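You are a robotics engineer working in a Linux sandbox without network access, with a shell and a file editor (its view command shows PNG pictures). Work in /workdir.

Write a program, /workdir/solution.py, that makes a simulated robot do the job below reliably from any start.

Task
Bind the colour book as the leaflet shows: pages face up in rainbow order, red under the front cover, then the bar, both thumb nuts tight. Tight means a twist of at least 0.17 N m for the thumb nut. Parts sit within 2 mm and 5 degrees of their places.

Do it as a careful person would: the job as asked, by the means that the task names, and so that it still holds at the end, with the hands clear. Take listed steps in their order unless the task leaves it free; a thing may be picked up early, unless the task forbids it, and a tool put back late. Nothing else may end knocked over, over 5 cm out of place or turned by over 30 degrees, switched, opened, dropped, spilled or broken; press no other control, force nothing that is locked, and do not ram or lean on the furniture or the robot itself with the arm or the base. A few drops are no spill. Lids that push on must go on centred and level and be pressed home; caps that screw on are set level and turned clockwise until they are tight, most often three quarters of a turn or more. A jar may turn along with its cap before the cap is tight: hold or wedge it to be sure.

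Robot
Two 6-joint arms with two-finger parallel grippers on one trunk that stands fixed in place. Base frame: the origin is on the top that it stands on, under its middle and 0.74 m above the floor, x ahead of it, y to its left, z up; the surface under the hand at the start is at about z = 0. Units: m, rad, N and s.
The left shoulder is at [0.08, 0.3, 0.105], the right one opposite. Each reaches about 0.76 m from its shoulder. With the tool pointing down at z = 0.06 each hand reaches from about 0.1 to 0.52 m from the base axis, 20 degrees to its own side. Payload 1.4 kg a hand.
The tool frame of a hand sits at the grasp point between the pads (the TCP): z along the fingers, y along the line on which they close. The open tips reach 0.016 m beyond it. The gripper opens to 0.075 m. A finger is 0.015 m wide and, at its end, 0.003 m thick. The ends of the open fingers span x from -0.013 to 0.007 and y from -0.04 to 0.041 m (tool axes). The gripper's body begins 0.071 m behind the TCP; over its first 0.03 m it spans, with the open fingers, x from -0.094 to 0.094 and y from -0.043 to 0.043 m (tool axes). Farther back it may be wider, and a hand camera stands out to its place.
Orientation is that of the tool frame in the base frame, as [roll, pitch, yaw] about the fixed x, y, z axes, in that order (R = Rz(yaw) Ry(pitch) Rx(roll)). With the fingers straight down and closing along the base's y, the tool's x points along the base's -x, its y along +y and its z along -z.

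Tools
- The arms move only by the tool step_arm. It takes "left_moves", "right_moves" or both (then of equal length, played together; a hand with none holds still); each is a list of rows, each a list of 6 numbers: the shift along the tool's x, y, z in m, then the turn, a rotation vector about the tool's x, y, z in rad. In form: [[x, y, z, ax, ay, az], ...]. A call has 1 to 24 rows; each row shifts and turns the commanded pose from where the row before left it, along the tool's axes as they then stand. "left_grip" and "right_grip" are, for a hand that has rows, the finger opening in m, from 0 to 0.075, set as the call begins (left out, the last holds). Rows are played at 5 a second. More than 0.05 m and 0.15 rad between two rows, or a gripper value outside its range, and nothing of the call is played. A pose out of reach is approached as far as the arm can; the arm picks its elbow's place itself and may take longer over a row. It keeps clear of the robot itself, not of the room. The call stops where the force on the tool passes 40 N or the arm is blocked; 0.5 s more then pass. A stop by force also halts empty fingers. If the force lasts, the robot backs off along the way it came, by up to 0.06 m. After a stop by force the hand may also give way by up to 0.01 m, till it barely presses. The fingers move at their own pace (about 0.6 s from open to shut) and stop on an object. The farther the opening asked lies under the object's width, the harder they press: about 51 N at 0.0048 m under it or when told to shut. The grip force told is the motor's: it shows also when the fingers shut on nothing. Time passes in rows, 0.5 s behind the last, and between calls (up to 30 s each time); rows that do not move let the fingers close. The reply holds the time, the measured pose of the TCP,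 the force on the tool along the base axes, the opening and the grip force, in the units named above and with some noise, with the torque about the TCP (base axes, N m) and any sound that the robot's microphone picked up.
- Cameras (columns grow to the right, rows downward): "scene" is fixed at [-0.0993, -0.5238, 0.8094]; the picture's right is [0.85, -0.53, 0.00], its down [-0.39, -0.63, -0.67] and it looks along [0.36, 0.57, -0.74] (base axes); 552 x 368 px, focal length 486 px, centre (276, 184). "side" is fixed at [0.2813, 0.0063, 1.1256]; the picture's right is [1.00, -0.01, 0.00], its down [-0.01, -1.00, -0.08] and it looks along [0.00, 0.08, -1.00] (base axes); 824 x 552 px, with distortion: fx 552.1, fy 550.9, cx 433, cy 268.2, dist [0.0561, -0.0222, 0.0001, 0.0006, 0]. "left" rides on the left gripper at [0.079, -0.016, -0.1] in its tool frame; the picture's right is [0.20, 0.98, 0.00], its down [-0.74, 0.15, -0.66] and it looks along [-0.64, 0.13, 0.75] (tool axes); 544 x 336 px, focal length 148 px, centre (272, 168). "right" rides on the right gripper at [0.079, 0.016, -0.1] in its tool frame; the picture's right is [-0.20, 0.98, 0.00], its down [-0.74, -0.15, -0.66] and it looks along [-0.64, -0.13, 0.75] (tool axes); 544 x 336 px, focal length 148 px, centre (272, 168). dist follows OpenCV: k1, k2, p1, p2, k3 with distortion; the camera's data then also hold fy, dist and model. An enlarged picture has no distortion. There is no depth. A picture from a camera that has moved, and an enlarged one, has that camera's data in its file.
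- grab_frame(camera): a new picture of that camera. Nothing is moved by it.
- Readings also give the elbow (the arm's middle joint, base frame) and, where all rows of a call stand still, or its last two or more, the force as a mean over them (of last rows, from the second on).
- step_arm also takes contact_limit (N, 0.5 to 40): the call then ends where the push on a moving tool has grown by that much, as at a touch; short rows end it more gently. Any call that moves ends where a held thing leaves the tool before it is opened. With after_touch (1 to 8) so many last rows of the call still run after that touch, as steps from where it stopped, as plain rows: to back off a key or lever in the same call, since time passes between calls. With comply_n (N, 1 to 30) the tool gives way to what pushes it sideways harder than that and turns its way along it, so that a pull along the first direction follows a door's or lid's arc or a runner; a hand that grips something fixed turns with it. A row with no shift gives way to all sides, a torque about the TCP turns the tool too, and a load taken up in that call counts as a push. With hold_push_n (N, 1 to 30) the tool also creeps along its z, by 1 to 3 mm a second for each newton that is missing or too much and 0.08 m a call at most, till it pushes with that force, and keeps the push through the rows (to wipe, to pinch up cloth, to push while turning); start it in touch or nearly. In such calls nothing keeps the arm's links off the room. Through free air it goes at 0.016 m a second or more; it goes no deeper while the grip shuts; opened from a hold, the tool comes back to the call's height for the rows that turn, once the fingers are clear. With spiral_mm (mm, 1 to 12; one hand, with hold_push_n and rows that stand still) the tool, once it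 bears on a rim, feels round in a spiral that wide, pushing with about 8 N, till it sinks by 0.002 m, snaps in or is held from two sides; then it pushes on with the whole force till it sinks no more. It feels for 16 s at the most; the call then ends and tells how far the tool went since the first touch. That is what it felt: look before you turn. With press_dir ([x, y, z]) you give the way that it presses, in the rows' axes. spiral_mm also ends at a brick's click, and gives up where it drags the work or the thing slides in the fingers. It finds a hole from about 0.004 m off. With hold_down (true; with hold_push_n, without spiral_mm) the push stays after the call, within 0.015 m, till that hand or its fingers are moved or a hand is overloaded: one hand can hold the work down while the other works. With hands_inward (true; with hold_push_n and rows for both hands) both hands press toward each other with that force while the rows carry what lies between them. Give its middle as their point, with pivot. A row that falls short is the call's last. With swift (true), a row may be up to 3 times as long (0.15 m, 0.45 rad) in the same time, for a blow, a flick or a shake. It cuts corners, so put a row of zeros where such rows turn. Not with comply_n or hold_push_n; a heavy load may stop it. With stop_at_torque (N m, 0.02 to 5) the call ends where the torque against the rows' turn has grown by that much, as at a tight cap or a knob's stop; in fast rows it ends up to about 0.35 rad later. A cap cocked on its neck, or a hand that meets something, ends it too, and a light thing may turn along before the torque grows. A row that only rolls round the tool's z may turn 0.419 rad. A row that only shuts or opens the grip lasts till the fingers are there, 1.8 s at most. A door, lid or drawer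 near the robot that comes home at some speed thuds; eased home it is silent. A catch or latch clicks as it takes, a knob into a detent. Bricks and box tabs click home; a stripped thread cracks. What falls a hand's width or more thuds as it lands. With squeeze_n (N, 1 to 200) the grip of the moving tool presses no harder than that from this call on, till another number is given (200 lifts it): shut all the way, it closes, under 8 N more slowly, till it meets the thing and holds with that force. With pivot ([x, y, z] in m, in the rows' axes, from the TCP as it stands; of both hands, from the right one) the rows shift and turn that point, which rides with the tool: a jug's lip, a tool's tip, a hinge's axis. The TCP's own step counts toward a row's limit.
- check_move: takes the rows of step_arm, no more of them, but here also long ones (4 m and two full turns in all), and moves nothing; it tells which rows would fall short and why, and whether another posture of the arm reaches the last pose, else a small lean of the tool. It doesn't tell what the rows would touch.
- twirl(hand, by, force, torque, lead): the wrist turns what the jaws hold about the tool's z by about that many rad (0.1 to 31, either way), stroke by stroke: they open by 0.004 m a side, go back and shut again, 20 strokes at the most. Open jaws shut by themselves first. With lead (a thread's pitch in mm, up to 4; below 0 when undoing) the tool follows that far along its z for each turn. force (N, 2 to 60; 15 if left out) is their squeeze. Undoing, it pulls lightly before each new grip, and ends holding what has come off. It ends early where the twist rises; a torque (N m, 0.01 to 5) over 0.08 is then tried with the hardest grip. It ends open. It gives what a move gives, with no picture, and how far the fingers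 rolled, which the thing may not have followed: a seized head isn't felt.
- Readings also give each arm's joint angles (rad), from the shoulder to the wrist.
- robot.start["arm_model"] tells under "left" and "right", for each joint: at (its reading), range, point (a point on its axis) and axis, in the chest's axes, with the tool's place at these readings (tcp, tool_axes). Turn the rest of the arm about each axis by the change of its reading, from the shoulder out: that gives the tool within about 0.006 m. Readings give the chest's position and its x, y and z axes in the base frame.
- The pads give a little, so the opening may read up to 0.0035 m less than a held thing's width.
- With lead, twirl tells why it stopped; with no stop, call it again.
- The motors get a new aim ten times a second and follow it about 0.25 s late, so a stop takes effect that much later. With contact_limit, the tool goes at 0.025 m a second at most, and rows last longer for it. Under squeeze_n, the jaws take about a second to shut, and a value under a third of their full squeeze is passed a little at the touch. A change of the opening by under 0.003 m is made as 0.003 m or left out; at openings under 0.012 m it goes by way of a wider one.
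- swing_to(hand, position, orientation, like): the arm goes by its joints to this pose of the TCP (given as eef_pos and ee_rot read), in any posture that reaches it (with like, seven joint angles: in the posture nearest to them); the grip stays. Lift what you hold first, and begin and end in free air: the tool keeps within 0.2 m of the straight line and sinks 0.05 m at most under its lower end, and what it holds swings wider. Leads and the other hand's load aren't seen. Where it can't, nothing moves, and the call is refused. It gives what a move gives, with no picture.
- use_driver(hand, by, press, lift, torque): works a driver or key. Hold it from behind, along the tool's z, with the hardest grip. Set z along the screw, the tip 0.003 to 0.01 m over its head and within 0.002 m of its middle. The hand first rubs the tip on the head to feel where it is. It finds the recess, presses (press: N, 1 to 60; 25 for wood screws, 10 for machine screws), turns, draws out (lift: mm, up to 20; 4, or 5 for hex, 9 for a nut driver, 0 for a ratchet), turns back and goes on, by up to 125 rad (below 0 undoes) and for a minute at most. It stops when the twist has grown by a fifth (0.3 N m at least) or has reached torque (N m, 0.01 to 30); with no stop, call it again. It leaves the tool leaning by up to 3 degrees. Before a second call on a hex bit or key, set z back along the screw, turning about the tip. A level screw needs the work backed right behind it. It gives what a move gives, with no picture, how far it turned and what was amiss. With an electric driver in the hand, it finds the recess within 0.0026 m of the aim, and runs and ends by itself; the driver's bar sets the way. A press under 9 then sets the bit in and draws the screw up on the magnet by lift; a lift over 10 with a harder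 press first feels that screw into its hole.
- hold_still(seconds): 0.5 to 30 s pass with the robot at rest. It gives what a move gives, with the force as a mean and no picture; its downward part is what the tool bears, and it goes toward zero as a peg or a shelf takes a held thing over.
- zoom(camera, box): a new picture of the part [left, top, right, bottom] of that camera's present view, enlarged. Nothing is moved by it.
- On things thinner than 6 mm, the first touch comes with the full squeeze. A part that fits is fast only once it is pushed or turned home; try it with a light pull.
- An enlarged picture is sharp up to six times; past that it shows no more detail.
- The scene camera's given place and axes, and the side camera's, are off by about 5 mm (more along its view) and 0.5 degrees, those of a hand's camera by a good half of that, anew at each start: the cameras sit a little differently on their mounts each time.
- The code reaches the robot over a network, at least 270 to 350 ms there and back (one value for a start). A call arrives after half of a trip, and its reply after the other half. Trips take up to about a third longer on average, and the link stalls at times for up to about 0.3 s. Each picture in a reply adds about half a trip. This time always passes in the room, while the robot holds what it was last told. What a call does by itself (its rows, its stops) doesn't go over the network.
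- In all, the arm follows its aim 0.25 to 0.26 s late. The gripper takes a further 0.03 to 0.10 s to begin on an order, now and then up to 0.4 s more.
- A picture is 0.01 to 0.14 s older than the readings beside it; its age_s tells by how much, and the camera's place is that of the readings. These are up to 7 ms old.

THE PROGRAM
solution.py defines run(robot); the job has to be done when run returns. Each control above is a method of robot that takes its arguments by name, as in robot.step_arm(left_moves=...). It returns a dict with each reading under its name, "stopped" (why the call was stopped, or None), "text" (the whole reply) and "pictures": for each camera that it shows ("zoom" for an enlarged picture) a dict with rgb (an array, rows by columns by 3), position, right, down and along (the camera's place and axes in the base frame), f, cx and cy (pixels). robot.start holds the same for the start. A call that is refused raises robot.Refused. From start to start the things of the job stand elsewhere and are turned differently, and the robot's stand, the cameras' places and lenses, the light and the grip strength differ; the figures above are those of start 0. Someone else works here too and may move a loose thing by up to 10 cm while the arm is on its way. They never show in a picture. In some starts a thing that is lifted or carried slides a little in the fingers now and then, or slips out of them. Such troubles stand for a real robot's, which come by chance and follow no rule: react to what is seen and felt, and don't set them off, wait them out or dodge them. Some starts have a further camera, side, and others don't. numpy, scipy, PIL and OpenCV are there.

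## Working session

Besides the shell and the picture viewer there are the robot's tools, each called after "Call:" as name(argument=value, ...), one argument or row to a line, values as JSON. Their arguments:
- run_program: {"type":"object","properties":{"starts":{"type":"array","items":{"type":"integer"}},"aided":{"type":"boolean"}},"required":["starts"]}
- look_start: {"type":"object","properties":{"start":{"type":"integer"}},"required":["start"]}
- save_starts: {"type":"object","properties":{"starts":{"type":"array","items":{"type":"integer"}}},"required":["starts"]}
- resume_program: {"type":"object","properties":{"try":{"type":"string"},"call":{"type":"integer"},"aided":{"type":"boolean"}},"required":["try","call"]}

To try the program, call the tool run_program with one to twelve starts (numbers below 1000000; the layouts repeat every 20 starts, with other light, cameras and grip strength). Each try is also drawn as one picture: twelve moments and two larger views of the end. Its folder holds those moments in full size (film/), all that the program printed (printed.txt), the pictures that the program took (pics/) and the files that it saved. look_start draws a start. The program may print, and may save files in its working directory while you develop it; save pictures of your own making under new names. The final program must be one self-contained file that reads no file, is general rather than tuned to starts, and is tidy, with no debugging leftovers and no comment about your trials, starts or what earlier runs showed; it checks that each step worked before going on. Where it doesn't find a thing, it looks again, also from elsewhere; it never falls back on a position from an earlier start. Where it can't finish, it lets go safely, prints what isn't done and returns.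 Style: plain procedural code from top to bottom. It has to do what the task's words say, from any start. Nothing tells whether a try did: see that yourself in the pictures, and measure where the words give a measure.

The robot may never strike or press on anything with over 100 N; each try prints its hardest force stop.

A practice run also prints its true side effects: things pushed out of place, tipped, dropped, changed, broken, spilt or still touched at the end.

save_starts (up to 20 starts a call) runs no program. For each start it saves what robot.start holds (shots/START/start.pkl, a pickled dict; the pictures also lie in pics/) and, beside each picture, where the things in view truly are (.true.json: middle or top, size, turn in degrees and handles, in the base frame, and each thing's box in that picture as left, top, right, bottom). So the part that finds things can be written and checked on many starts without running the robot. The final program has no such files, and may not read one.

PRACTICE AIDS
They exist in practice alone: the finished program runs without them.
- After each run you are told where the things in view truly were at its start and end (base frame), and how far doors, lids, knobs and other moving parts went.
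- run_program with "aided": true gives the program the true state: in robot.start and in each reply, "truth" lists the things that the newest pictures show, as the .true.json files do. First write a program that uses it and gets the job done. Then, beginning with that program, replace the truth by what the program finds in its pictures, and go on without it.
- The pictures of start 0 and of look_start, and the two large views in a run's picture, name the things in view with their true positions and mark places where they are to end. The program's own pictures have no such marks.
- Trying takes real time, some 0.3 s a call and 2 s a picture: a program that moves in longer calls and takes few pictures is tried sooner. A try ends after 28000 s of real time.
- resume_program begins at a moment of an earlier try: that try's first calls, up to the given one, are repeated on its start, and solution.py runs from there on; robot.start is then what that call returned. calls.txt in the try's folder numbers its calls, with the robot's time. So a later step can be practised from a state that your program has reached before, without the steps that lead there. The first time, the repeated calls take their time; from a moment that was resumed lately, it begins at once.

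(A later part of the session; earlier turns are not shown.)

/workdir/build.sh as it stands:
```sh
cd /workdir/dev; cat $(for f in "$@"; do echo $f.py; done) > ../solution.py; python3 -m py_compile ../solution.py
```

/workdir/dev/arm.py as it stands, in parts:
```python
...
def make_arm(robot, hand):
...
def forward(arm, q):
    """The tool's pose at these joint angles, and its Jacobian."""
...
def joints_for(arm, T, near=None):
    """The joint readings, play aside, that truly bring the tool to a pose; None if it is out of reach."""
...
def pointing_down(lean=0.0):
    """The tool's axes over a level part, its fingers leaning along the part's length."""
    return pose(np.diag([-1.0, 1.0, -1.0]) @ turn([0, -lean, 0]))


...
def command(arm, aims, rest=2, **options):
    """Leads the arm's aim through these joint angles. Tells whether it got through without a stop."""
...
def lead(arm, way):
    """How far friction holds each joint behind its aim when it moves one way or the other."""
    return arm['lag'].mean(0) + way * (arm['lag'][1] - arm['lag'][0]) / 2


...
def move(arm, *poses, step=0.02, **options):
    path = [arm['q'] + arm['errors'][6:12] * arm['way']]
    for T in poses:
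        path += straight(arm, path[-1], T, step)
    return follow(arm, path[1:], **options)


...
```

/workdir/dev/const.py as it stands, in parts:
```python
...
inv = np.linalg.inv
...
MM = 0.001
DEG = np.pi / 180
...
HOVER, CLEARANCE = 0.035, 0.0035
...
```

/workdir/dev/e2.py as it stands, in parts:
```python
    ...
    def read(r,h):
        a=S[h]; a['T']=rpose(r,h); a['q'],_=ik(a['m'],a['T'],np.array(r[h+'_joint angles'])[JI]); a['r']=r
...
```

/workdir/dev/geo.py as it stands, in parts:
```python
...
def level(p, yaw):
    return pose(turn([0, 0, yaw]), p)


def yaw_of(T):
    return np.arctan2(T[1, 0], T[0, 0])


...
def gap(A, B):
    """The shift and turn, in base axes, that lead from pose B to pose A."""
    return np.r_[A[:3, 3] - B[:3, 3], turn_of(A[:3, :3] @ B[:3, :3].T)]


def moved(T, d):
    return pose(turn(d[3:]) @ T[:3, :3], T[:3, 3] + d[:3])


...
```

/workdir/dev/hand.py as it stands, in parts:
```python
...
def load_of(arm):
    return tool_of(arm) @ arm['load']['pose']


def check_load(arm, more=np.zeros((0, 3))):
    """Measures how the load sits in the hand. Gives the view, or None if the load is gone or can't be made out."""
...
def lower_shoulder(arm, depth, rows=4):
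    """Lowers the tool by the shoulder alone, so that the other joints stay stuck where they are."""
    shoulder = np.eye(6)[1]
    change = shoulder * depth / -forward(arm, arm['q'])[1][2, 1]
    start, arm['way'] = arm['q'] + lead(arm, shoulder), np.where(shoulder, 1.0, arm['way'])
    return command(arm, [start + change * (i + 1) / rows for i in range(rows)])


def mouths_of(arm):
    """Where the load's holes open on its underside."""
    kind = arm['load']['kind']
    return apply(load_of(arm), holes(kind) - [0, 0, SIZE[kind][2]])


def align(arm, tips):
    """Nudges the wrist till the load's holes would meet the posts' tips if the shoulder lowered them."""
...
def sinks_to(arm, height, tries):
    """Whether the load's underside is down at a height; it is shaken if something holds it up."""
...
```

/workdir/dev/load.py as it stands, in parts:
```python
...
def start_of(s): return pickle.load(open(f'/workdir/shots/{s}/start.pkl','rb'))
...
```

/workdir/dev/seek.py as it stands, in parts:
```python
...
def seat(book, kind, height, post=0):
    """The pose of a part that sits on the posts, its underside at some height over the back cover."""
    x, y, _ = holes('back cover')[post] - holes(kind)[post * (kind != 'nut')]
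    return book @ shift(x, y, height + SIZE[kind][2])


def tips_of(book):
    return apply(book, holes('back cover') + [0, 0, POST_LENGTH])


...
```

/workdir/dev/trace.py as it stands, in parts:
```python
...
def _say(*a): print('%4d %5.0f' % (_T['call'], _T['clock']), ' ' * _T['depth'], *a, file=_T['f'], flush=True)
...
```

```bash
cd /workdir && cat dev/vis.py dev/det.py dev/seek.py dev/load.py
```

```text
# ---------------------------------------------------------------- outlines
# A part's frame sits in the middle of its top face: x along it, y toward its holes, z up.
# An outline is an array of rows: a point, the edge's direction there, the number of the edge.

def line(a, b, number, step=3 * MM):
    a, b = np.array(a, float), np.array(b, float)
    n = max(2, int(norm(b - a) / step))
    t = (np.arange(n)[:, None] + 0.5) / n
    return np.c_[a + t * (b - a), np.tile((b - a) / norm(b - a), (n, 1)), np.full(n, number)]


def arc(centre, radius, number, n=14, middle=0.0, span=2 * np.pi):
    a = middle + span * ((np.arange(n) + 0.5) / n - 0.5)
    c, s, z = np.cos(a), np.sin(a), np.zeros(n)
    return np.c_[np.c_[c, s, z] * radius + centre, -s, c, z, z + number]


def kind_of(name):
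    return name if name in SIZE else name.split()[-1]


def holes(kind):
    if kind == 'nut':
        return np.zeros((1, 3))
    y = 0.0 if kind == 'bar' else HOLE_Y
    return np.array([[-HOLE_X, y, 0], [HOLE_X, y, 0]])


def outline(kind, eye):
    """The edges of a part as seen from a point in its frame."""
    length, width, height = SIZE[kind]
    if kind == 'nut':
        facing = np.arctan2(eye[1], eye[0])
        return np.vstack([arc([0, 0, 0], width / 2, 0, 36), arc([0, 0, 0], BORE_RADIUS, 4, 12),
                          arc([0, 0, -height], width / 2, 1, 12, facing, 2.2)])
    corners = np.array([[-1, -1], [1, -1], [1, 1], [-1, 1], [-1, -1]]) * [length / 2, width / 2]
    edges = []
    for i in range(4):
        a, b = corners[i], corners[i + 1]
        z = -height if (b - a)[1] * (eye[0] - a[0]) > (b - a)[0] * (eye[1] - a[1]) else 0
        edges.append(line([*a, z], [*b, z], i, (2 if i % 2 else 4) * MM))
    if kind != 'back cover':
        edges += [arc(centre, HOLE_RADIUS, 4 + i) for i, centre in enumerate(holes(kind))]
    return np.vstack(edges)


def post_outline(eye, length=8 * MM):
    """The edges of the posts' tips, as seen from a point in the back cover's frame."""
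    edges = []
    for i, foot in enumerate(holes('back cover')):
        tip = foot + [0, 0, POST_LENGTH]
        to_eye = eye - tip
        across = np.cross([0, 0, 1], to_eye) / norm(to_eye[:2]) * POST_RADIUS
        shoulder, away = tip - [0, 0, CHAMFER], np.arctan2(-to_eye[1], -to_eye[0])
        edges.append(arc(tip, TIP_RADIUS, 10 + i, 12))
        steep = (POST_RADIUS - TIP_RADIUS) * to_eye[2] / (CHAMFER * norm(to_eye[:2]))
        hidden = np.arccos(min(1.0, steep))
        edges += [arc(shoulder, POST_RADIUS, 12 + i, 5 if hidden < 0.8 else 2, away + side * (hidden + np.pi / 2) / 2,
                      np.pi / 2 - hidden) for side in (-1, 1)]
        edges += [line(shoulder + across * side, shoulder + across * side - [0, 0, length], 14 + i, length / 8.5)
                  for side in (-1, 1)]
    return np.vstack(edges)


def solid_of(kind, T):
    length, width, height = SIZE[kind]
    if kind == 'nut':
        rim = arc([0, 0, 0], width / 2, 0, 16)[:, :2]
    else:
        rim = [(x * length / 2, y * width / 2) for x in (-1, 1) for y in (-1, 1)]
    return apply(T, [[x, y, z] for x, y in rim for z in (0, -height)])


def finger_outline(width):
    corners = FINGER + [0, width / 2, 0]
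    return [corners * [1, side, 1] for side in (-1, 1)]


# ---------------------------------------------------------------- pictures

def camera_of(picture):
    U, _, V = np.linalg.svd(np.c_[picture['right'], picture['down'], picture['along']])
    return pose(U @ V, picture['position'])


def project(view, X):
    P = apply(inv(view['camera']), X)
    return P[..., :2] / np.maximum(P[..., 2:], 0.005) * view['f'] + view['centre']


def sample(image, uv):
    flat = uv.reshape(-1, uv.shape[-2], 2).astype(np.float32).clip(-9999, 9999)
    out = cv2.remap(image, flat, None, cv2.INTER_LINEAR)
    return out.reshape(uv.shape[:-1] + image.shape[2:])


def make_view(picture, camera, tool=None, width=0.0):
    """A picture with the pose of its camera, and the part of it that the gripper leaves clear."""
    rgb = np.asarray(picture['rgb'], np.float32)
    view = dict(rgb=rgb, camera=camera, tool=tool, f=picture['f'], fields={},
                centre=np.array([picture['cx'], picture['cy']]) - 0.5)
    view['image'] = cv2.GaussianBlur(rgb @ OPPONENT, (0, 0), 0.7)
    view['clear'] = np.pad(np.ones(np.subtract(rgb.shape[:2], 4), np.float32), 2)
    return view if tool is None else without(view, [apply(tool, solid) for solid in finger_outline(width) + [PALM]])


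def without(view, solids, margin=3):
    """The same view, less what some convex solids hide."""
    hidden = np.zeros(view['clear'].shape, np.uint8)
    for solid in solids:
        corners = project(view, solid).clip(-9999, 9999).round().astype(np.int32)
        cv2.fillPoly(hidden, [cv2.convexHull(corners)], 1)
    hidden = cv2.dilate(hidden, np.ones((2 * margin + 1, 2 * margin + 1)))
    return dict(view, clear=view['clear'] * (1 - hidden), fields={})


def edge_field(image):
    """Thin edges as vectors of doubled angle, of length 1 where the edge is plain to see."""
    gx, gy = cv2.Sobel(image, -1, 1, 0) / 8, cv2.Sobel(image, -1, 0, 1) / 8
    z = ((gx + 1j * gy) ** 2).sum(2)
    g, angle = np.sqrt(np.abs(z)), np.angle(z) / 2
    grid = np.dstack(np.meshgrid(np.arange(g.shape[1]), np.arange(g.shape[0])))
    normal = np.dstack([np.cos(angle), np.sin(angle)])
    ridge = (g >= sample(g, grid + normal)) & (g >= sample(g, grid - normal))
    strength = ridge * g ** 2 / (g ** 2 + FAINT_EDGE ** 2)
    return (np.dstack([np.cos(2 * angle), np.sin(2 * angle)]) * strength[..., None]).astype(np.float32)


def blurred_field(view, blur):
    fields = view['fields']
    if 0 not in fields:
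        fields[0] = edge_field(view['image']) * view['clear'][..., None]
    if blur not in fields:
        fields[blur] = cv2.GaussianBlur(fields[0], (0, 0), blur) * (blur * 2.5)
    return fields[blur]


def normals_at(view, X, along):
    uv = project(view, X)
    t = project(view, X + along * 1e-4) - uv
    return uv, t[..., ::-1] * [-1, 1] / (norm(t, axis=-1, keepdims=True) + 1e-12)


def match(view, edges, T, offsets, blur):
    """How well an outline lies on the picture's edges at each of many offsets from a pose."""
    R = Rotation.from_rotvec(offsets[:, 3:]).as_matrix() @ T[:3, :3]
    X = edges[:, :3] @ R.transpose(0, 2, 1) + (T[:3, 3] + offsets[:, :3])[:, None]
    uv, n = normals_at(view, X, edges[:, 3:6] @ R.transpose(0, 2, 1))
    z = sample(blurred_field(view, blur), uv)
    fit = z[..., 0] * (n[..., 0] ** 2 - n[..., 1] ** 2) + z[..., 1] * 2 * n[..., 0] * n[..., 1]
    return (fit.clip(-0.2, 1) + 0.3 * (1 - sample(view['clear'], uv))).mean(1)


def eye_in(view, T):
    return apply(inv(T), view['camera'][:3, 3])


def pixel_size(view, T):
    return apply(inv(view['camera']), T[:3, 3])[2] / view['f']


def search(view, edges, T, spread):
    """A random search, from coarse to fine, for the pose near T that fits an outline best."""
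    rng = np.random.default_rng(0)
    spread = np.asarray(spread, float)
    reach = max(spread[:3].max(), spread[3:].max() * np.abs(edges[:, :3]).max() / 2) / pixel_size(view, T)
    offsets = rng.normal(size=(1200, 6)) * spread
    offsets[0] = 0
    for step in range(9):
        blur = min((1, 1.5, 2, 3, 4, 6), key=lambda b: abs(b - reach * 0.4 * 0.7 ** step))
        score = match(view, edges, T, offsets, blur) - 0.003 * ((offsets / (spread + 1e-9)) ** 2).sum(1)
        best = offsets[np.argsort(-score)[:30]]
        noise = (best[rng.integers(30, size=300)] - best[rng.integers(30, size=300)]) * 0.4
        noise += rng.normal(size=(300, 6)) * spread * 0.3 * 0.7 ** step
        offsets = np.vstack([best, best[rng.integers(30, size=300)] + noise])
    return moved(T, offsets[0])


def edge_hits(view, edges, T, reach):
    """For each point of an outline: its pixel, its normal, how far off the edge is, and how sure that is."""
    uv, n = normals_at(view, apply(T, edges[:, :3]), edges[:, 3:6] @ T[:3, :3].T)
    s = np.arange(-reach - 0.75, reach + 0.76, 0.25)
    across = uv[:, None] + n[:, None] * s[:, None]
    along = n[:, None, ::-1] * [-0.7, 0.7]
    profile = sum(sample(view['image'], across + k * along) for k in (-1, 0, 1)) / 3
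    g = norm(profile[:, 4:] - profile[:, :-4], axis=2)
    g, s = (g[:, :-2] + 2 * g[:, 1:-1] + g[:, 2:]) / 4, s[3:-3]
    peaks = (g[:, 1:-1] >= g[:, :-2]) & (g[:, 1:-1] >= g[:, 2:])
    k = (peaks * g[:, 1:-1] * np.exp(-0.5 * (s[1:-1] / reach * 1.5) ** 2)).argmax(1)
    rows = np.arange(len(g))
    a, b, c = g[rows, k], g[rows, k + 1], g[rows, k + 2]
    offset = s[k + 1] + 0.125 * ((a - c) / (a - 2 * b + c - 1e-6)).clip(-1, 1)
    clear = sample(view['clear'], uv) > 0.99
    return uv, n, offset, clear * peaks[rows, k] * b ** 2 / (b ** 2 + FAINT_EDGE ** 2), clear


def refine(view, edges, T, prior, spread, reaches=(3, 2, 2, 1.5)):
    """Fits an outline to a fraction of a pixel."""
    stiffness = np.diag(1 / (np.asarray(spread) + 1e-7) ** 2)
    for reach in reaches:
        uv, n, offset, weight, clear = edge_hits(view, edges, T, reach)
        J = np.array([((project(view, apply(moved(T, d), edges[:, :3])) - uv) * n).sum(1) / 1e-5
                      for d in np.eye(6) * 1e-5]).T
        d = np.zeros(6)
        for _ in range(5):
            w = weight / (1 + ((J @ d - offset) / (reach / 4)) ** 2) / EDGE_NOISE ** 2
            information = J.T @ (J * w[:, None])
            d = np.linalg.solve(information + stiffness, J.T @ (w * offset) + stiffness @ gap(prior, T))
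        T = moved(T, d)
    return dict(pose=T, information=information, numbers=edges[:, 6], clear=clear,
                hits=weight * (np.abs(J @ d - offset) < 1.0))


def support(fit, *numbers, least=5):
    """The share of some edges that was found, of what was in view; None if too little was in view."""
    chosen = np.isin(fit['numbers'], numbers) & fit['clear']
    return float(fit['hits'][chosen].mean()) if chosen.sum() >= least else None


# ---------------------------------------------------------------- finding parts

def candidates(view, kind, height, count):
    """Level poses at which a part's outline shows in the picture, laid flat as seen from above."""
    cell = (1.0 if kind == 'nut' else 1.5) * MM
    centre = view['camera'][:2, 3] + 0.13 * view['camera'][:2, 2]
    xs, ys = (np.arange(c - 0.26, c + 0.26, cell) for c in centre)
    ground = np.dstack([*np.meshgrid(xs, ys), np.full((len(ys), len(xs)), height)])
    uv = project(view, ground)
    clear = cv2.erode(sample(view['clear'], uv), np.ones((3, 3)))
    field = cv2.GaussianBlur(edge_field(sample(view['image'], uv)) * clear[..., None], (0, 0), 1.5) * 3.75
    edges = outline(kind, np.array([0, 0, 1.0]))
    edges = edges[edges[:, 6] != 1] if kind == 'nut' else edges[edges[:, 6] < 4]
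    yaws = [0.0] if kind == 'nut' else np.arange(-90, 90, 3) * DEG
    r = int(np.abs(edges[:, :2]).max() * 1.1 / cell) + 2
    scores = []
    for yaw in yaws:
        col, row = (apply(level([0, 0, 0], yaw), edges[:, :3])[:, :2] / cell + r).round().astype(int).T
        angle = 2 * (np.arctan2(edges[:, 4], edges[:, 3]) + yaw + np.pi / 2)
        kernel = np.zeros((2, 2 * r + 1, 2 * r + 1), np.float32)
        kernel[:, row, col] = np.array([np.cos(angle), np.sin(angle)]) / len(edges)
        scores.append(sum(cv2.filter2D(field[..., i], -1, kernel[i], borderType=cv2.BORDER_CONSTANT)
                          for i in range(2)))
    best, which = np.max(scores, 0), np.argmax(scores, 0)
    peaks = np.argwhere((best == cv2.dilate(best, np.ones((11, 11)))) & (best > 0.22))
    peaks = sorted(map(tuple, peaks), key=lambda at: -best[at])[:count]
    return [level(ground[at], yaws[which[at]]) for at in peaks]


def colours_at(view, T, points):
    uv = project(view, apply(T, points))
    return sample(view['rgb'], uv)[sample(view['clear'], uv) > 0.99]


def hole_contrast(view, kind, T):
    """How plainly the less plain of a part's holes shows at a pose."""
    contrasts = []
    for centre in holes(kind):
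        inner, outer = (colours_at(view, T, arc(centre, r, 0, 12)[:, :3]) for r in (1.8 * MM, 6.2 * MM))
        if min(len(inner), len(outer)) > 8:
            around = np.median(outer, 0)
            contrasts.append((norm(inner - around, axis=1).mean() - norm(outer - around, axis=1).mean())
                             / (norm(around) + 40))
    return min(contrasts, default=0.0)


def face_colour(view, kind, T):
    """Hue in degrees, saturation and brightness of the plain strip that carries the holes."""
    if kind == 'nut':
        points = arc([0, 0, 0], 8 * MM, 0, 24)[:, :3]
    else:
        xs = np.r_[-0.069, -0.062, np.linspace(-0.036, 0.036, 9), 0.062, 0.069]
        points = np.array([[x, holes(kind)[0, 1] + y, 0] for x in xs for y in (-4 * MM, 4 * MM)])
    colours = colours_at(view, T, points)
    colour = np.median(colours, 0) if len(colours) else np.zeros(3)
    return cv2.cvtColor(colour.reshape(1, 1, 3).astype(np.float32) / 255, cv2.COLOR_RGB2HSV)[0, 0]


def colour_gap(a, b):
    return np.hypot(wrap((a[0] - b[0]) * DEG) / (30 * DEG) * (a[1] + b[1]), 3 * (a[1] - b[1]))


def nearest_colour(colour, colours):
    return min(colours, key=lambda name: colour_gap(colour, colours[name]))


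def navy(colour):
    return 205 < colour[0] < 262 and colour[2] < 0.55


def measure(view, kind, guess, spread, turnable=True):
    """Fits a part near a guessed pose. A page is turned end for end if its holes show on the other side."""
    spread = spread * [1, 1, 1, 1, 1, kind != 'nut']
    edges = outline(kind, eye_in(view, guess))
    T = search(view, edges if kind in ('nut', 'bar') else edges[edges[:, 6] < 4], guess, spread)
    if turnable and kind in ('page', 'front cover'):
        if hole_contrast(view, kind, T @ HALF_TURN) > hole_contrast(view, kind, T) + 0.04:
            T, guess = T @ HALF_TURN, guess @ HALF_TURN
    fit = refine(view, outline(kind, eye_in(view, T)), T, guess, spread)
    sides = [support(fit, i, least=8) for i in range(2 if kind == 'nut' else 4)]
    return dict(fit, kind=kind, view=view, sides=sorted(side for side in sides if side is not None),
                holes=hole_contrast(view, kind, fit['pose']), colour=face_colour(view, kind, fit['pose']))


def sound(fit, least=0.5, mean=0.75):
    """Whether enough of a part's outline was found to rely on the fit."""
    sides = fit['sides']
    return len(sides) >= (2 if fit['kind'] == 'nut' else 3) and sides[0] >= least and np.mean(sides) >= mean


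def measure_posts(view, book, spread, which=(0, 1)):
    """Fits the posts' tips near a guessed pose of the back cover. Tells for each post how much of it was found."""
    edges = post_outline(eye_in(view, book))
    edges = edges[np.isin(edges[:, 6] % 2, which)]
    fit = refine(view, edges, search(view, edges, book, spread), book, spread)
    return dict(fit, found=[support(fit, 10 + i, 12 + i, 14 + i) or 0.0 for i in (0, 1)])


# ---------------------------------------------------------------- keeping track of things
# The world holds where each loose part was last seen, the pose of the back cover as 'book', and what is on it.

def inspect(arm, kind, guess, spread=NEAR):
    """A close look at a part that lies near a guessed pose."""
    return measure(past_load(arm, look(arm, solid_of(kind, guess), 12)), kind, guess, spread)


def stack_height(world):
    return sum(SIZE[kind_of(name)][2] for name in world['stack'])


def seat(book, kind, height, post=0):
    """The pose of a part that sits on the posts, its underside at some height over the back cover."""
    x, y, _ = holes('back cover')[post] - holes(kind)[post * (kind != 'nut')]
    return book @ shift(x, y, height + SIZE[kind][2])


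def tips_of(book):
    return apply(book, holes('back cover') + [0, 0, POST_LENGTH])


def inspect_book(arm, world, book, spread=NEAR):
    """A close look at the book: fits its top sheet, then its posts. Gives both fits, or None."""
    sheets = ['back cover'] + [name for name in world['stack'] if name != 'bar']
    kind, height = kind_of(sheets[-1]), sum(SIZE[kind_of(name)][2] for name in sheets[1:])
    view = past_load(arm, look(arm, np.vstack([solid_of(kind, book @ shift(z=height)), tips_of(book)]), 12))
    top = measure(view, kind, book @ shift(z=height), spread, turnable=False)
    if not sound(top, 0.0 if 'bar' in world['stack'] else 0.4, 0.65):
        return None
    bare = [post for post in (0, 1) if post not in world['nuts on']]
    guess = level([*top['pose'][:2, 3], top['pose'][2, 3] - height], yaw_of(top['pose']))
    if not bare:
        return top, dict(pose=guess)
    posts = measure_posts(view, guess, np.array([MM, MM, 0.7 * MM, 0.006, 0.006, 0.01]), bare)
    return (top, posts) if min(posts['found'][post] for post in bare) > 0.4 else None


def on_table(book):
    """The back cover's pose, made level without moving the posts' tips."""
    return level(tips_of(book).mean(0), yaw_of(book)) @ shift(0, -HOLE_Y, -POST_LENGTH)


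def covers(kind, T, point):
    return (np.abs(apply(inv(T), point)[:2]) < np.array(SIZE[kind][:2]) / 2 + 0.004).all()


def scan(arm, world, kinds):
    """The parts of some kinds that show from where the hand is, each confirmed in a close look."""
    view, found = past_load(arm, look(arm)), []
    for kind in kinds:
        height = SIZE['back cover'][2] + stack_height(world) if kind == 'book' else 0.012
        shape = 'page' if kind == 'book' else kind
        for guess in candidates(view, shape, height, 9 if shape == 'page' else 5):
            if any(covers(fit['kind'], fit['pose'], guess[:3, 3]) for fit in found):
                continue
            rough = measure(view, shape, guess, ROUGH)
            if not sound(rough, 0.15, 0.5):
                continue
            if kind == 'book' or (kind == 'page' and not world['stack'] and navy(rough['colour'])):
                for way_round in (np.eye(4), HALF_TURN):
                    book = rough['pose'] @ way_round @ shift(z=-stack_height(world))
                    fits = inspect_book(arm, world, book, ROUGH)
                    if fits:
                        found.append(dict(fits[0], book=fits[1]['pose']))
                        break
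                if fits or kind == 'book':
                    continue
            if kind != 'nut' and rough['holes'] < 0.03:
                continue
            fit = inspect(arm, kind, rough['pose'], ROUGH)
            if kind == 'page' and nearest_colour(fit['colour'], world['colours']) == 'front cover':
                fit = measure(fit['view'], 'front cover', fit['pose'], NEAR)
            if genuine(fit):
                found.append(fit)
    return found


def genuine(fit):
    """Whether a fit shows a part of the kit, and not some other outline."""
    if fit['kind'] == 'nut':
        return sound(fit, 0.4, 0.65) and (support(fit, 4) or 0) > 0.4 and 15 < fit['colour'][0] < 70
    return sound(fit) and fit['holes'] > 0.08 and (support(fit, 4, 5) or 0) > 0.45


def survey(arm, world):
    """Looks over the arm's side of the table, and calibrates the arm by what it sees."""
    mounted = False
    for place in VIEWPOINTS[:SURVEYED]:
        if travel(arm, viewpoint(arm, *place)):
            mounted = mounted or calibrate_mount(arm)
            for fit in scan(arm, world, ('page', 'bar', 'nut')):
                note_sighting(arm, fit)
            calibrate(arm)
    park(arm)


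def name_marks(arms, world):
    """Enters what the surveys found in the world, and tells the pages apart by their colours."""
    marks = []
    for mark in sorted((mark for arm in arms for mark in arm['marks']), key=lambda mark: -len(mark['colours'])):
        if all(distance(mark['pose'], other['pose']) > 0.022 for other in marks):
            marks.append(mark)
    for kind, names in (('back cover', ['book']), ('bar', ['bar']), ('nut', NUTS)):
        world.update(zip(names, (mark['pose'] for mark in marks if mark['kind'] == kind)))
    sheets = [mark for mark in marks if mark['kind'] in ('page', 'front cover')]
    world['boards'] = [mark['pose'] for mark in sheets]
    if sheets:
        costs = np.array([[np.median([colour_gap(colour, reference) for colour in mark['colours']])
                           for reference in HUE_AND_SATURATION.values()] for mark in sheets])
        for row, column in zip(*linear_sum_assignment(costs ** 2)):
            world[list(HUE_AND_SATURATION)[column]] = sheets[row]['pose']


def is_part(fit, world, name):
    """Whether a fit shows the loose part of that name."""
    if kind_of(name) in ('bar', 'nut'):
        return fit['pose'][2, 3] < 0.035 or 'book' not in world or distance(fit['pose'], world['book']) > 0.08
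    return 'book' not in fit and nearest_colour(fit['colour'], world['colours']) == name


def find(arms, world, name, last=None):
    """Looks for a part or the book, first round where it last was. Enters it in the world if it is found."""
    kind = 'book' if name == 'book' else 'page' if name == 'front cover' else kind_of(name)
    places = [(arm, viewpoint(arm, *place)) for place in VIEWPOINTS for arm in arms]
    if last is not None:
        places.sort(key=lambda place: distance(place[1], last))
    for arm, T in places:
        for other in arms:
            if other is not arm:
                park(other)
        if not travel(arm, T):
            continue
        for fit in scan(arm, world, [kind]):
            if name == 'book' or is_part(fit, world, name):
                world[name] = on_table(fit['book']) if name == 'book' else resting(fit['pose'])
                return True
    return False


def resting(T):
    return levelled(T) if tilt_of(T) < 3.5 * DEG else T
import pickle, json, glob, time
for _f in ('const','geo','vis','det','arm'): exec(open(f'/workdir/dev/{_f}.py').read())
np.set_printoptions(precision=3,suppress=True,linewidth=200)
def rpose(r,h): return pose(Rotation.from_euler('xyz',r[h+'_ee_rot']).as_matrix(),r[h+'_eef_pos'])
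def draw(view,X,im=None,col=(0,255,255),k=1):
    if im is None: im=cv2.resize(view['rgb'],None,fx=k,fy=k,interpolation=cv2.INTER_CUBIC).clip(0,255).astype(np.uint8)
    for u in (project(view,X)+.5)*k-.5:
        if np.abs(u).max()<9000: cv2.circle(im,tuple(np.round(u).astype(int).tolist()),0 if k==1 else 1,col,-1)
    return im
def sheet(ims,n,f='/tmp/a.png'):
    ims=list(ims)+[np.zeros_like(ims[0])]*(-len(ims)%n)
    cv2.imwrite(f,np.vstack([np.hstack(ims[i:i+n]) for i in range(0,len(ims),n)])[:,:,::-1])
def things(s):
    th={}
    for f in glob.glob(f'/workdir/shots/{s}/pics/*.true.json'):
        for t in json.load(open(f))['things']: th[(t['name'],tuple(t['centre']))]=t
    return list(th.values())
def start_of(s): return pickle.load(open(f'/workdir/shots/{s}/start.pkl','rb'))
def review(e,width=0.053):
    v=e['view']; p=dict(rgb=v['rgb'],f=v['f'],cx=v['centre'][0]+.5,cy=v['centre'][1]+.5)
    return make_view(p,v['camera'],v['tool'],e.get('width',width))
def crop(im,u,w,h):
    u=np.round(u).astype(int); im=np.pad(im,((h,h),(w,w),(0,0))); u=np.clip(u,0,[im.shape[1]-2*w,im.shape[0]-2*h])
    return im[u[1]:u[1]+2*h,u[0]:u[0]+2*w]
```

```bash
cd /workdir && grep -nE "add_layer|slide_on|sinks_to|shake|lower_shoulder| move " runs/011_start11/trace.txt | cut -c1-170 | awk 'NR<=110'
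```

```text
304: 104   126  > add_layer [L R]  pink page
309: 107   131       move L (340.0 427.7 27.6 y-179.1 t0.0) = True (array([ 0.7,  0.8,  0.8, -0.1, -1.4,  5. ]), array([-0.8,  0.9,  4.6]))
310: 109   135       move L (340.5 429.0 80.0 y-178.7 t0.3) = True (array([-0.5,  0.1, -1.9, -2.4,  1.4,  1. ]), array([-0.1, -0.1, -4.9]))
321: 113   143   > slide_on L  (296.0 206.4 5.2 y-91.3 t0.0)
322: 114   145      move L (295.7 205.6 65.4 y88.7 t0.1) = True (array([-0.7,  0.1, -1.3,  2.7,  5.4, -4.9]), array([-6.5,  2.2, -2.5]))
326: 118   155      lower_shoulder L 0.0097 = True z [41.4 38.3] F[-3.3  2.7 -0.7]
327: 118   155      sinks_to L 0.0437 2 = True z [41.4 38.3] F[-3.3  2.7 -0.7]
328: 119   156      move L (295.7 205.6 41.9 y88.7 t0.1) = True (array([ 0.7, -0.1,  0.6,  5. ,  4.9, -4.8]), array([ 5.7, -4.3,  0.8]))
329: 119   156      sinks_to L 0.0322 6 = True z [28.9 28.5] F[ 5.7 -4.3  0.8]
330: 120   158      move L (295.7 205.6 21.2 y88.7 t0.1) = True (array([ 0.4, -0.4,  1. ,  1.1, -2.6, -3.5]), array([-0.1, -0.1,  3. ]))
331: 120   158      sinks_to L 0.0099 2 = True z [8.5 8.4] F[-0.1 -0.1  3. ]
335: 121   158   < slide_on  = True 
336: 123   162     move L (296.4 205.0 80.0 y88.5 t0.2) = True (array([ 1. , -1.2, -0.9, -0.9, -3.4, -4. ]), array([ 0.4, -0.2, -4.5]))
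341: 124   162  < add_layer  = True 
342: 124   162  > add_layer [L R]  purple page
349: 128   174        move R (336.8 -205.9 27.3 y-179.3 t0.0) = True (array([0.2, 1. , 0.2, 4.8, 3.3, 0.4]), array([0.2, 0.6, 3.8]))
350: 130   179        move R (337.3 -206.2 80.0 y-179.1 t0.2) = True (array([ 2.6,  2.2, -0.1,  2.3, -3. ,  2. ]), array([ 0.1,  0.3, -5.2]))
356: 134   188        move R (143.3 125.5 80.0 y-179.8 t3.0) = True (array([ 0.8,  1.5, -3.1,  3.2, -0.7,  2. ]), array([-0.9, -5.4, -2.5]))
363: 138   199       move L (150.8 127.7 13.9 y179.7 t0.0) = True (array([-2.3,  3.3,  1.9, 13. , 11.9,  7.1]), array([2.3, 2.3, 8.1]))
364: 139   200       lower_shoulder L 0.0019 1 = True tool (148.2 131.2 16.0 y-179.9 t1.2) F[-2.2  5.1  4.1]
365: 141   205       move L (148.6 127.6 80.0 y-179.8 t1.2) = True (array([-0.3, -0.4,  0.9, -3.1,  1. ,  2.4]), array([-1.1, -1.7, -4.8]))
376: 145   212   > slide_on L  (295.6 205.9 5.4 y-91.8 t0.0)
377: 146   215      move L (295.4 207.1 66.6 y88.7 t0.9) = True (array([-0.1, -0.4, -0.5, -3.4,  2.9, -0.8]), array([-7.8,  2.6, -2.5]))
381: 150   224      lower_shoulder L 0.0103 = True z [42.7 40.7] F[-3.3  2.2  1.5]
382: 150   224      sinks_to L 0.0439 2 = True z [42.7 40.7] F[-3.3  2.2  1.5]
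383: 151   226      move L (295.4 207.1 43.1 y88.7 t0.9) = True (array([-0.9,  1. ,  7.5,  1.7,  1.1,  2.3]), array([ 3.2, -4.5,  5.9]))
384: 152   229      shake L [-0.0284] = True z [32.5 31.9] F[ 2.7 -2.9  1.7]
385: 152   229      sinks_to L 0.0324 6 = True z [32.5 31.9] F[ 2.7 -2.9  1.7]
386: 153   231      move L (295.4 207.1 24.3 y88.7 t0.9) = True (array([-2.1,  1. ,  1.5,  5.9,  9.3, -0.7]), array([-1. ,  0.9,  5.2]))
387: 153   231      sinks_to L 0.0120 2 = True z [11.1 10.6] F[-1.   0.9  5.2]
391: 154   231   < slide_on  = True 
392: 156   234     move L (296.2 206.3 80.0 y88.6 t0.8) = True (array([-0.9,  1.3, -0.3, -0.6,  1.6,  0.9]), array([-0.2,  0.7, -5.4]))
397: 157   234  < add_layer  = True 
398: 157   234  > add_layer [L R]  blue page
403: 160   242       move L (340.8 41.4 27.6 y180.0 t0.0) = True (array([ 1.3, -0.9,  2.5, -6.8, -3.6,  0.9]), array([0.9, 0.4, 3.1]))
404: 161   244       lower_shoulder L 0.0020 1 = True tool (342.2 40.6 30.3 y-179.9 t0.5) F[-6.   3.6  0. ]
405: 163   248       move L (342.2 40.6 80.0 y-179.9 t0.5) = True (array([-0. ,  0.9, -5.6,  9.4, 14.3,  2.8]), array([ 0.4, -0.3, -4. ]))
416: 166   254   > slide_on L  (293.1 207.5 5.5 y-91.7 t0.0)
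417: 167   256      move L (292.9 206.0 67.6 y88.3 t0.5) = True (array([-0.4,  0.8, -0.7,  2. ,  5. , -3.1]), array([-7.7,  1.4, -2.3]))
419: 169   261      lower_shoulder L 0.0097 = True z [42.7 41.1] F[-3.   1.7  1.3]
420: 169   261      sinks_to L 0.0440 2 = True z [42.7 41.1] F[-3.   1.7  1.3]
421: 170   263      move L (292.9 206.0 44.1 y88.3 t0.5) = True (array([-0.5,  0.4,  5.3, -1.6, -3.5,  3.4]), array([ 5. , -3.5,  5.7]))
422: 171   266      shake L [-0.0264] = True z [33.5 33.4] F[ 3.  -1.1  2.9]
423: 172   269      shake L [-1.5972] = True z [33.6 33.4] F[ 4.1 -3.5  3.1]
424: 173   271      shake L [-0.8118] = True z [33.8 33.5] F[ 4.  -1.9  2.5]
425: 174   274      shake L [0.7590] = True z [33.8 33.5] F[ 2.9 -1.9  2.5]
426: 175   277      shake L [-0.0264] = True z [33.7 33.3] F[ 1.5 -1.   0.5]
427: 176   280      shake L [-1.5972] = True z [33.8 33.4] F[ 4.9 -2.2  2.4]
428: 176   280      sinks_to L 0.0325 6 = False z [33.8 33.4] F[ 4.9 -2.2  2.4]
429: 176   280   < slide_on  = False 
430: 177   281     move L (291.8 206.8 80.0 y88.4 t0.0) = True (array([ 0.5, -0.4, -0.1, -1.2, -2. , -0. ]), array([-1. , -0.1, -5. ]))
435: 180   286      move L (276.0 205.8 80.0 y88.4 t0.6) = True (array([-0.1, -0.3, -1.2,  0.3,  0.7, -1.4]), array([ 0.9, -0.4, -4.3]))
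441: 182   289   > slide_on L  (292.7 208.4 5.3 y-91.7 t0.0)
442: 183   291      move L (292.6 207.9 67.1 y88.3 t4.5) = True (array([-0.4,  0.2, -0.5, -0.7,  1.7,  2.7]), array([-6.5,  2. , -1.8]))
445: 186   298      lower_shoulder L 0.0102 = True z [41.7 39.9] F[-3.5  2.5 -0.3]
446: 186   298      sinks_to L 0.0438 2 = True z [41.7 39.9] F[-3.5  2.5 -0.3]
447: 187   300      move L (292.6 207.9 43.6 y88.3 t4.5) = True (array([-0.8,  0.2,  8.5, -0.7, -1.7,  2.1]), array([ 5. , -2.8,  7.6]))
448: 188   303      shake L [-0.0279] = True z [37. 37.] F[ 5.  -1.9  5.5]
449: 189   306      shake L [-1.5987] = True z [37.  36.8] F[ 4.3 -2.8  6.9]
450: 190   308      shake L [-0.8133] = True z [37.  36.8] F[ 5.4 -3.5  6.3]
451: 191   311      shake L [0.7575] = True z [36.9 36.8] F[ 4.8 -1.6  7.1]
452: 192   314      shake L [-0.0279] = True z [37.1 36.9] F[ 1.2 -1.6  5.1]
453: 193   317      shake L [-1.5987] = True z [37.1 36.9] F[ 3.3 -1.2  7. ]
454: 193   317      sinks_to L 0.0323 6 = False z [37.1 36.9] F[ 3.3 -1.2  7. ]
455: 193   317   < slide_on  = False 
456: 194   318     move L (292.0 209.0 80.0 y88.1 t4.3) = True (array([ 0.6, -0.3, -0.6, -2.1, -2. ,  2. ]), array([ 0. , -0.1, -4.8]))
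463: 196   321   > slide_on L  (293.3 209.0 5.3 y-91.7 t0.0)
464: 197   324      move L (293.3 208.6 67.0 y88.3 t4.6) = True (array([-0.6, -0.3, -0.6,  2.9, -0.8, -4.2]), array([-8. ,  0.7, -2.3]))
466: 199   328      lower_shoulder L 0.0103 = True z [42.6 40.1] F[-4.1  1.   0.6]
467: 199   328      sinks_to L 0.0438 2 = True z [42.6 40.1] F[-4.1  1.   0.6]
468: 200   330      move L (293.3 208.6 43.5 y88.3 t4.6) = True (array([-1.4,  1.2,  6.4,  6. , -1.3,  1.2]), array([ 2.5, -4.3,  5.9]))
469: 201   333      shake L [-0.0292] = True z [34.4 33.5] F[ 1.9 -3.6  1.6]
470: 202   336      shake L [-1.6000] = True z [33.5 32.6] F[ 2.3 -2.9  1.3]
471: 203   338      shake L [-0.8146] = True z [32.5 31.7] F[ 3.  -2.7  1.5]
472: 203   338      sinks_to L 0.0323 6 = True z [32.5 31.7] F[ 3.  -2.7  1.5]
473: 204   340      move L (293.3 208.6 28.2 y88.3 t4.6) = True (array([-1.2,  1.2,  2. ,  3.7,  1. ,  3.1]), array([ 0. , -0.6,  3.8]))
474: 204   340      sinks_to L 0.0154 2 = True z [15.1 14.7] F[ 0.  -0.6  3.8]
477: 205   340   < slide_on  = False 
478: 206   342     move L (292.0 209.9 80.0 y88.5 t4.2) = True (array([ 0.7,  0.2, -0.5, -0.5,  0.2, -1.5]), array([ 0.6, -0.7, -4.8]))
484: 209   347      move L (278.1 208.3 80.0 y88.3 t7.4) = True (array([ 0.4, -0.4, -0.8,  0.5,  2. , -1.1]), array([ 0.4,  1. , -5.5]))
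490: 211   350   > slide_on L  (298.0 208.2 5.1 y-91.4 t0.0)
491: 212   352      move L (298.0 208.5 66.7 y88.6 t7.5) = True (array([-0.6, -0.1,  0.4, -2.8, -0.9,  0. ]), array([-8.5,  1. , -3.3]))
493: 214   357      lower_shoulder L 0.0111 = True z [43.1 41.8] F[-3.   0.5  1.7]
494: 214   357      sinks_to L 0.0436 2 = True z [43.1 41.8] F[-3.   0.5  1.7]
495: 215   359      move L (298.0 208.5 43.2 y88.6 t7.5) = True (array([-1.4,  0.7,  8.7,  1.6,  1.4,  0.8]), array([ 3.6, -3.4,  8.2]))
496: 216   361      shake L [-0.0244] = True z [37.1 36.9] F[ 4.1 -6.3  6.1]
497: 217   364      shake L [-1.5952] = True z [37.2 36.9] F[ 3.8 -3.6  6.6]
498: 218   367      shake L [-0.8098] = True z [37.2 36.9] F[ 3.4 -2.3  5.9]
499: 219   370      shake L [0.7610] = True z [37.1 36.8] F[ 4.5 -3.6  6.8]
500: 220   373      shake L [-0.0244] = True z [37.  36.9] F[ 4.2 -4.4  5.7]
501: 221   376      shake L [-1.5952] = True z [37.1 36.9] F[ 4.3 -3.   7. ]
502: 221   376      sinks_to L 0.0321 6 = False z [37.1 36.9] F[ 4.3 -3.   7. ]
503: 221   376   < slide_on  = False 
504: 222   377     move L (296.7 209.9 80.0 y88.7 t7.3) = True (array([ 3.4, -1.7, -0.2, -2.9, -1. ,  0.8]), array([-0.6, -0.8, -4.6]))
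511: 224   380   > slide_on L  (298.7 208.5 5.2 y-91.5 t0.0)
512: 225   382      move L (298.7 208.7 66.7 y88.6 t7.5) = True (array([-0.2, -0.4,  0.2, -0. , -0.1,  2.7]), array([-8. , -0.2, -3.4]))
515: 228   389      lower_shoulder L 0.0109 = True z [42.3 40.4] F[-3.4  0.   0.9]
516: 228   389      sinks_to L 0.0437 2 = True z [42.3 40.4] F[-3.4  0.   0.9]
517: 229   391      move L (298.7 208.7 43.2 y88.6 t7.5) = True (array([-0.9,  0.6,  8.5,  0.8, -6.3,  1.1]), array([ 3.9, -1.7,  8. ]))
518: 230   394      shake L [-0.0246] = True z [37.1 36.7] F[ 1.9 -1.2  5.1]
519: 231   397      shake L [-1.5954] = True z [37.1 36.7] F[ 3.5 -1.4  4.7]
520: 232   400      shake L [-0.8100] = True z [37.1 36.7] F[ 3.8 -1.9  5.9]
521: 233   402      shake L [0.7608] = True z [36.9 36.5] F[ 1.9 -1.8  5.8]
522: 234   405      shake L [-0.0246] = True z [36.9 36.5] F[ 4.1 -2.5  5.7]
523: 235   408      shake L [-1.5954] = True z [37.  36.4] F[ 5.1 -2.2  5.3]
524: 235   408      sinks_to L 0.0322 6 = False z [37.  36.4] F[ 5.1 -2.2  5.3]
525: 235   408   < slide_on  = False 
526: 236   410     move L (297.8 209.8 80.0 y88.4 t7.0) = True (array([-0.5,  0.1, -0.8, -1. , -2.1, -0. ]), array([ 0. , -0.3, -3.9]))
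533: 238   412   > slide_on L  (298.1 209.3 5.2 y-91.5 t0.0)
534: 239   415      move L (298.1 209.5 66.7 y88.6 t7.3) = True (array([-0.5, -0.2, -0.6,  1.1,  3. , -1.4]), array([-7.8,  0.7, -4. ]))
```

```bash
cd /workdir && cat > /tmp/j.py <<'E'
exec(open('/workdir/dev/load.py').read())
class R: pass
r=R(); r.start=start_of(0)
a=make_arm(r,'left')
for y in (0.2,0.1,0.0):
    T=level([0.3,y,0.05],np.pi/2)@np.diag([1,1,1,1.])
    for lean in (0,):
        T=level([0.3,y,0.055],-np.pi/2)@pointing_down(0)
        q=joints_for(a,T); print(y,q)
        if q is not None: print(forward(a,q)[1]*1000)
E
python3 /tmp/j.py; cat runs/011_start11/printed.txt | tail -5; ls runs/011_start11; head -c 1500 dev/e5.py
```

```text
0.2 [ 0.541  0.071  2.034  1.036  1.571 -1.03 ]
[[ -100.2     -42.945  -268.719  -206.023    85.677   -43.991]
 [ -240.1      25.802   161.455   123.785   142.6      -0.   ]
 [   -0.     -237.411  -218.667    22.674    37.743     0.001]
 [    0.      515.019   515.019   515.019   857.179     0.015]
 [    0.      857.179   857.179   857.179  -515.019    -0.023]
 [-1000.        0.       -0.        0.        0.022  1000.   ]]
0.1 [ 0.794  0.3    1.759  1.082  1.571 -0.777]
[[ -200.2     -35.12   -211.954  -168.483   118.642   -43.991]
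 [ -240.1      35.73    215.638   171.411   116.616    -0.   ]
 [   -0.     -291.082  -213.045    31.392    30.871     0.001]
 [    0.      713.172   713.172   713.172   700.989     0.015]
 [    0.      700.989   700.989   700.989  -713.172    -0.023]
 [-1000.        0.        0.       -0.        0.02   1000.   ]]
0.0 [ 0.962  0.6    1.322  1.221  1.571 -0.609]
[[ -300.2     -28.658  -153.35   -137.484   136.454   -43.991]
 [ -240.1      41.094   219.896   197.145    95.161    -0.   ]
 [   -0.     -363.576  -214.549    36.102    25.197     0.001]
 [    0.      820.242   820.242   820.242   572.017     0.015]
 [    0.      572.017   572.017   572.017  -820.242    -0.023]
 [-1000.        0.        0.       -0.        0.019  1000.   ]]
Not done: red page
calls.txt
film
film.png
pics
printed.txt
solution.py
trace.txt
views.pkl


np.set_printoptions(precision=1, suppress=True, linewidth=200)
def run(robot):
    arm = make_arm(robot, 'left')
    T = level([0.335, 0.08, 0.075], -1.57) @ pointing_down(0.17)
    swing(arm, level([0.36, 0.3, 0.11], 0) @ pointing_down(0.2))
    move(arm, T @ shift(z=-0.03), T)
    q0 = arm['q'].copy(); mid = q0 + arm['lag'].mean(0); half = (arm['lag'][1] - arm['lag'][0]) / 2
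    m = np.array([1, 0, 0, 1, 1, 1])
    osc = [(s, s * x) for x in (16, 10, 5, 2, 0, -3) for s in (-1, -1, 1, 1)][:21] + [(0, 0)]
    fast = [(s, s * x) for x in (24, 20, 16, 13, 10, 7, 4, 2, 0, -2) for s in (-1, 1)] + [(0, 0)]
    def probe(tag, p=osc):
        for i in range(2):
            command(arm, [mid + (s * half + x * 1e-3) for s, x in p], 2)
            print(tag, (arm['q'] - q0) * 1e3)
    probe('first')
    robot.hold_still(seconds=30)
    probe('waited')
    for i in range(15): command(arm, [mid + m * (s * half + x * 1e-3) for s, x in [(-1, -20)] * 3 + [(1, 0)]], 2)
    probe('worked')
    swing(arm, arm['aim'])
    print(arm['reply']['text'], arm['reply']['clock'])
    probe('swung')
    probe('fast', fast)
    probe('fast', fast)
    print(arm['reply']['text'])
```

```bash
cd /workdir && cat > dev/e6.py <<'E'


def wiggle(arm, centre, heading, size, z0, z1, shoulder0, pattern):
    J = forward(arm, centre)[1]
    swing = np.zeros(6)
    swing[3:5] = np.linalg.solve(J[:2, 3:5], size * np.array([np.cos(heading), np.sin(heading)]))
    aims = []
    for i, s in enumerate(pattern):
        q = centre + s * swing + lead(arm, np.sign(s * swing))
        q[1] = shoulder0 + arm['lag'][1, 1] + (z0 + (z1 - z0) * (i + 1) / len(pattern)) / -J[2, 1]
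        aims.append(q)
    arm['way'] = np.where(np.eye(6)[1], 1.0, arm['way'])
    return command(arm, aims, 0)


def slide_on(arm, world, book):
    kind, tips = arm['load']['kind'], tips_of(book)
    top = tips[0, 2]
    rng = np.random.default_rng(1)
    def tool_at(height):
        return seat(book, kind, height - book[2, 3]) @ arm['load']['turned'] @ inv(arm['load']['pose'])
    if not (move(arm, tool_at(top + CLEARANCE), step=0.006) and align(arm, tips)
            and lower_shoulder(arm, mouths_of(arm)[:, 2].mean() - top + 0.007) and sinks_to(arm, top - 0.0045, 2)):
        return False
    home = book
    for trial in range(16):
        book = moved(home, np.r_[rng.normal(size=2) * 1.5 * MM, 0, 0, 0, rng.normal() * 0.01])
        move(arm, tool_at(top - 0.006), step=0.004, learn=False)
        size, pattern, headings = [(4, (1, 1, -1, -1) * 2, (90, 90, 0, 45, 135, 90)), (8, (1, 1, -1, -1) * 2, (90, 90, 0, 45, 135, 90)),
                          (12, (1, 1, -1, -1) * 2, (90, 90, 0, 45, 135, 90)), (8, (.4, 1, 1, -.4, -1, -1), (90, 90, 0, 45, 135, 90))][trial % 4]
        centre, z = arm['q'].copy(), mouths_of(arm)[:, 2].mean()
        along = yaw_of(load_of(arm))
        log = []
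        depth = [0] + [z - (top - d * MM) for d in (10, 12, 13.5, 14.5, 15, 15)]
        p0 = mouths_of(arm).mean(0)
        for k, heading in enumerate(headings):
            wiggle(arm, centre, along + heading * DEG, size * MM, depth[k], depth[k + 1], centre[1], pattern)
            log.append('%s xy%s' % ((top - mouths_of(arm)[:, 2]) * 1e3, (mouths_of(arm).mean(0) - p0)[:2] * 1e3))
        rest = centre + lead(arm, 0); rest[1] = arm['aims'][1]
        command(arm, [rest], 1)
        before = arm['load']['pose'].copy()
        check_load(arm, tips)
        _say('TRIAL', trial, size, len(pattern), ' | '.join(log), 'end', (top - mouths_of(arm)[:, 2]) * 1e3, 'pivot', gap(arm['load']['pose'], before)[3:] / DEG)
    return True
LAYERS = LAYERS[:1]
E
sh build.sh const geo vis det arm seek hand e6 trace
```

```text
(no output)
```

Call:
run_program(
  starts=[0,3],
)

```text
start 0: the program ran to its end; ended at 472 s after 260 calls; force stops 0; side effects: none; picture: runs/012_start0/film.png
truly, at the start (base frame, m): back cover middle [0.335, 0.102, 0.024], turned -90.0 degrees; pink page middle [0.381, 0.325, 0.016], turned 2.0 degrees; purple page middle [0.39, -0.311, 0.016], turned 0.0 degrees; blue page middle [0.39, -0.059, 0.016], turned 0.0 degrees; green page middle [0.376, 0.493, 0.016], turned 2.0 degrees; yellow page middle [0.383, 0.241, 0.016], turned 2.0 degrees; orange page middle [0.39, -0.227, 0.016], turned 0.0 degrees; red page middle [0.378, 0.409, 0.016], turned 2.0 degrees; front cover middle [0.39, -0.143, 0.016], turned 0.0 degrees; binding bar middle [0.256, 0.313, 0.01], turned -88.0 degrees; thumb nut middle [0.249, -0.084, 0.012], turned 60.0 degrees; thumb nut middle [0.265, -0.145, 0.012], turned 180.0 degrees; left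 page board middle [0.34, 0.366, 0.007], turned -88.0 degrees; right page board middle [0.35, -0.185, 0.007], turned -90.0 degrees; colour book leaflet middle [0.599, 0.067, 0.133], turned -88.0 degrees; washing basket middle [0.608, 0.48, 0.03], turned -90.0 degrees
truly, at the end (base frame, m): back cover middle [0.325, 0.105, 0.024], turned -90.0 degrees; pink page middle [0.325, 0.105, 0.007], turned -90.0 degrees; purple page middle [0.39, -0.311, 0.016], turned 0.0 degrees; blue page middle [0.39, -0.059, 0.016], turned 0.0 degrees; green page middle [0.376, 0.493, 0.016], turned 2.0 degrees; yellow page middle [0.383, 0.241, 0.016], turned 2.0 degrees; orange page middle [0.39, -0.227, 0.016], turned 0.0 degrees; red page middle [0.378, 0.409, 0.016], turned 2.0 degrees; front cover middle [0.39, -0.143, 0.016], turned 0.0 degrees; binding bar middle [0.256, 0.313, 0.01], turned -88.0 degrees; thumb nut middle [0.249, -0.084, 0.012], turned 60.0 degrees; thumb nut middle [0.265, -0.145, 0.012], turned 180.0 degrees; left page board middle [0.34, 0.366, 0.007], turned -88.0 degrees; right page board middle [0.35, -0.185, 0.007], turned -90.0 degrees; blue t-shirt middle [0.611, 0.489, 0.036], its own corners (two of the hem, then the upper outer ends) [[0.532, 0.485, 0.005], [0.604, 0.493, 0.005], [0.66, 0.391, 0.005], [0.556, 0.566, 0.005]], the middle of its top edge [0.695, 0.467, 0.009], 21% lying open; washing basket middle [0.608, 0.48, 0.03], turned -90.0 degrees

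start 3: the program ran to its end; ended at 448 s after 252 calls; force stops 0; side effects: none; picture: runs/012_start3/film.png
truly, at the start (base frame, m): back cover middle [0.337, 0.001, 0.024], turned -90.0 degrees; pink page middle [0.354, 0.223, 0.016], turned 1.0 degrees; purple page middle [0.39, -0.411, 0.016], turned 0.0 degrees; blue page middle [0.39, -0.159, 0.016], turned 0.0 degrees; green page middle [0.349, 0.391, 0.016], turned 1.0 degrees; yellow page middle [0.356, 0.139, 0.016], turned 1.0 degrees; orange page middle [0.39, -0.327, 0.016], turned 0.0 degrees; red page middle [0.351, 0.307, 0.016], turned 1.0 degrees; front cover middle [0.39, -0.243, 0.016], turned 0.0 degrees; binding bar middle [0.229, 0.212, 0.01], turned -89.0 degrees; thumb nut middle [0.265, -0.175, 0.012], turned 180.0 degrees; thumb nut middle [0.265, -0.245, 0.012], turned 180.0 degrees; right page board middle [0.35, -0.285, 0.007], turned -90.0 degrees; left page board middle [0.313, 0.264, 0.007], turned -89.0 degrees; blue t-shirt middle [0.611, 0.389, 0.036], its own corners (two of the hem, then the upper outer ends) [[0.532, 0.385, 0.005], [0.604, 0.393, 0.005], [0.66, 0.291, 0.005], [0.556, 0.466, 0.005]], the middle of its top edge [0.695, 0.367, 0.009], 21% lying open; washing basket middle [0.608, 0.38, 0.03], turned -90.0 degrees
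truly, at the end (base frame, m): back cover middle [0.326, 0.005, 0.024], turned -91.0 degrees; pink page middle [0.327, 0.006, 0.007], turned -91.0 degrees; purple page middle [0.39, -0.411, 0.016], turned 0.0 degrees; blue page middle [0.39, -0.159, 0.016], turned 0.0 degrees; green page middle [0.349, 0.391, 0.016], turned 1.0 degrees; yellow page middle [0.356, 0.139, 0.016], turned 1.0 degrees; orange page middle [0.39, -0.327, 0.016], turned 0.0 degrees; red page middle [0.351, 0.307, 0.016], turned 1.0 degrees; front cover middle [0.39, -0.243, 0.016], turned 0.0 degrees; binding bar middle [0.229, 0.212, 0.01], turned -89.0 degrees; thumb nut middle [0.265, -0.175, 0.012], turned 180.0 degrees; thumb nut middle [0.265, -0.245, 0.012], turned 180.0 degrees; right page board middle [0.35, -0.285, 0.007], turned -90.0 degrees; left page board middle [0.313, 0.264, 0.007], turned -89.0 degrees; blue t-shirt middle [0.611, 0.389, 0.036], its own corners (two of the hem, then the upper outer ends) [[0.532, 0.385, 0.005], [0.604, 0.393, 0.005], [0.66, 0.291, 0.005], [0.556, 0.466, 0.005]], the middle of its top edge [0.695, 0.367, 0.009], 21% lying open; washing basket middle [0.608, 0.38, 0.03], turned -90.0 degrees
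```

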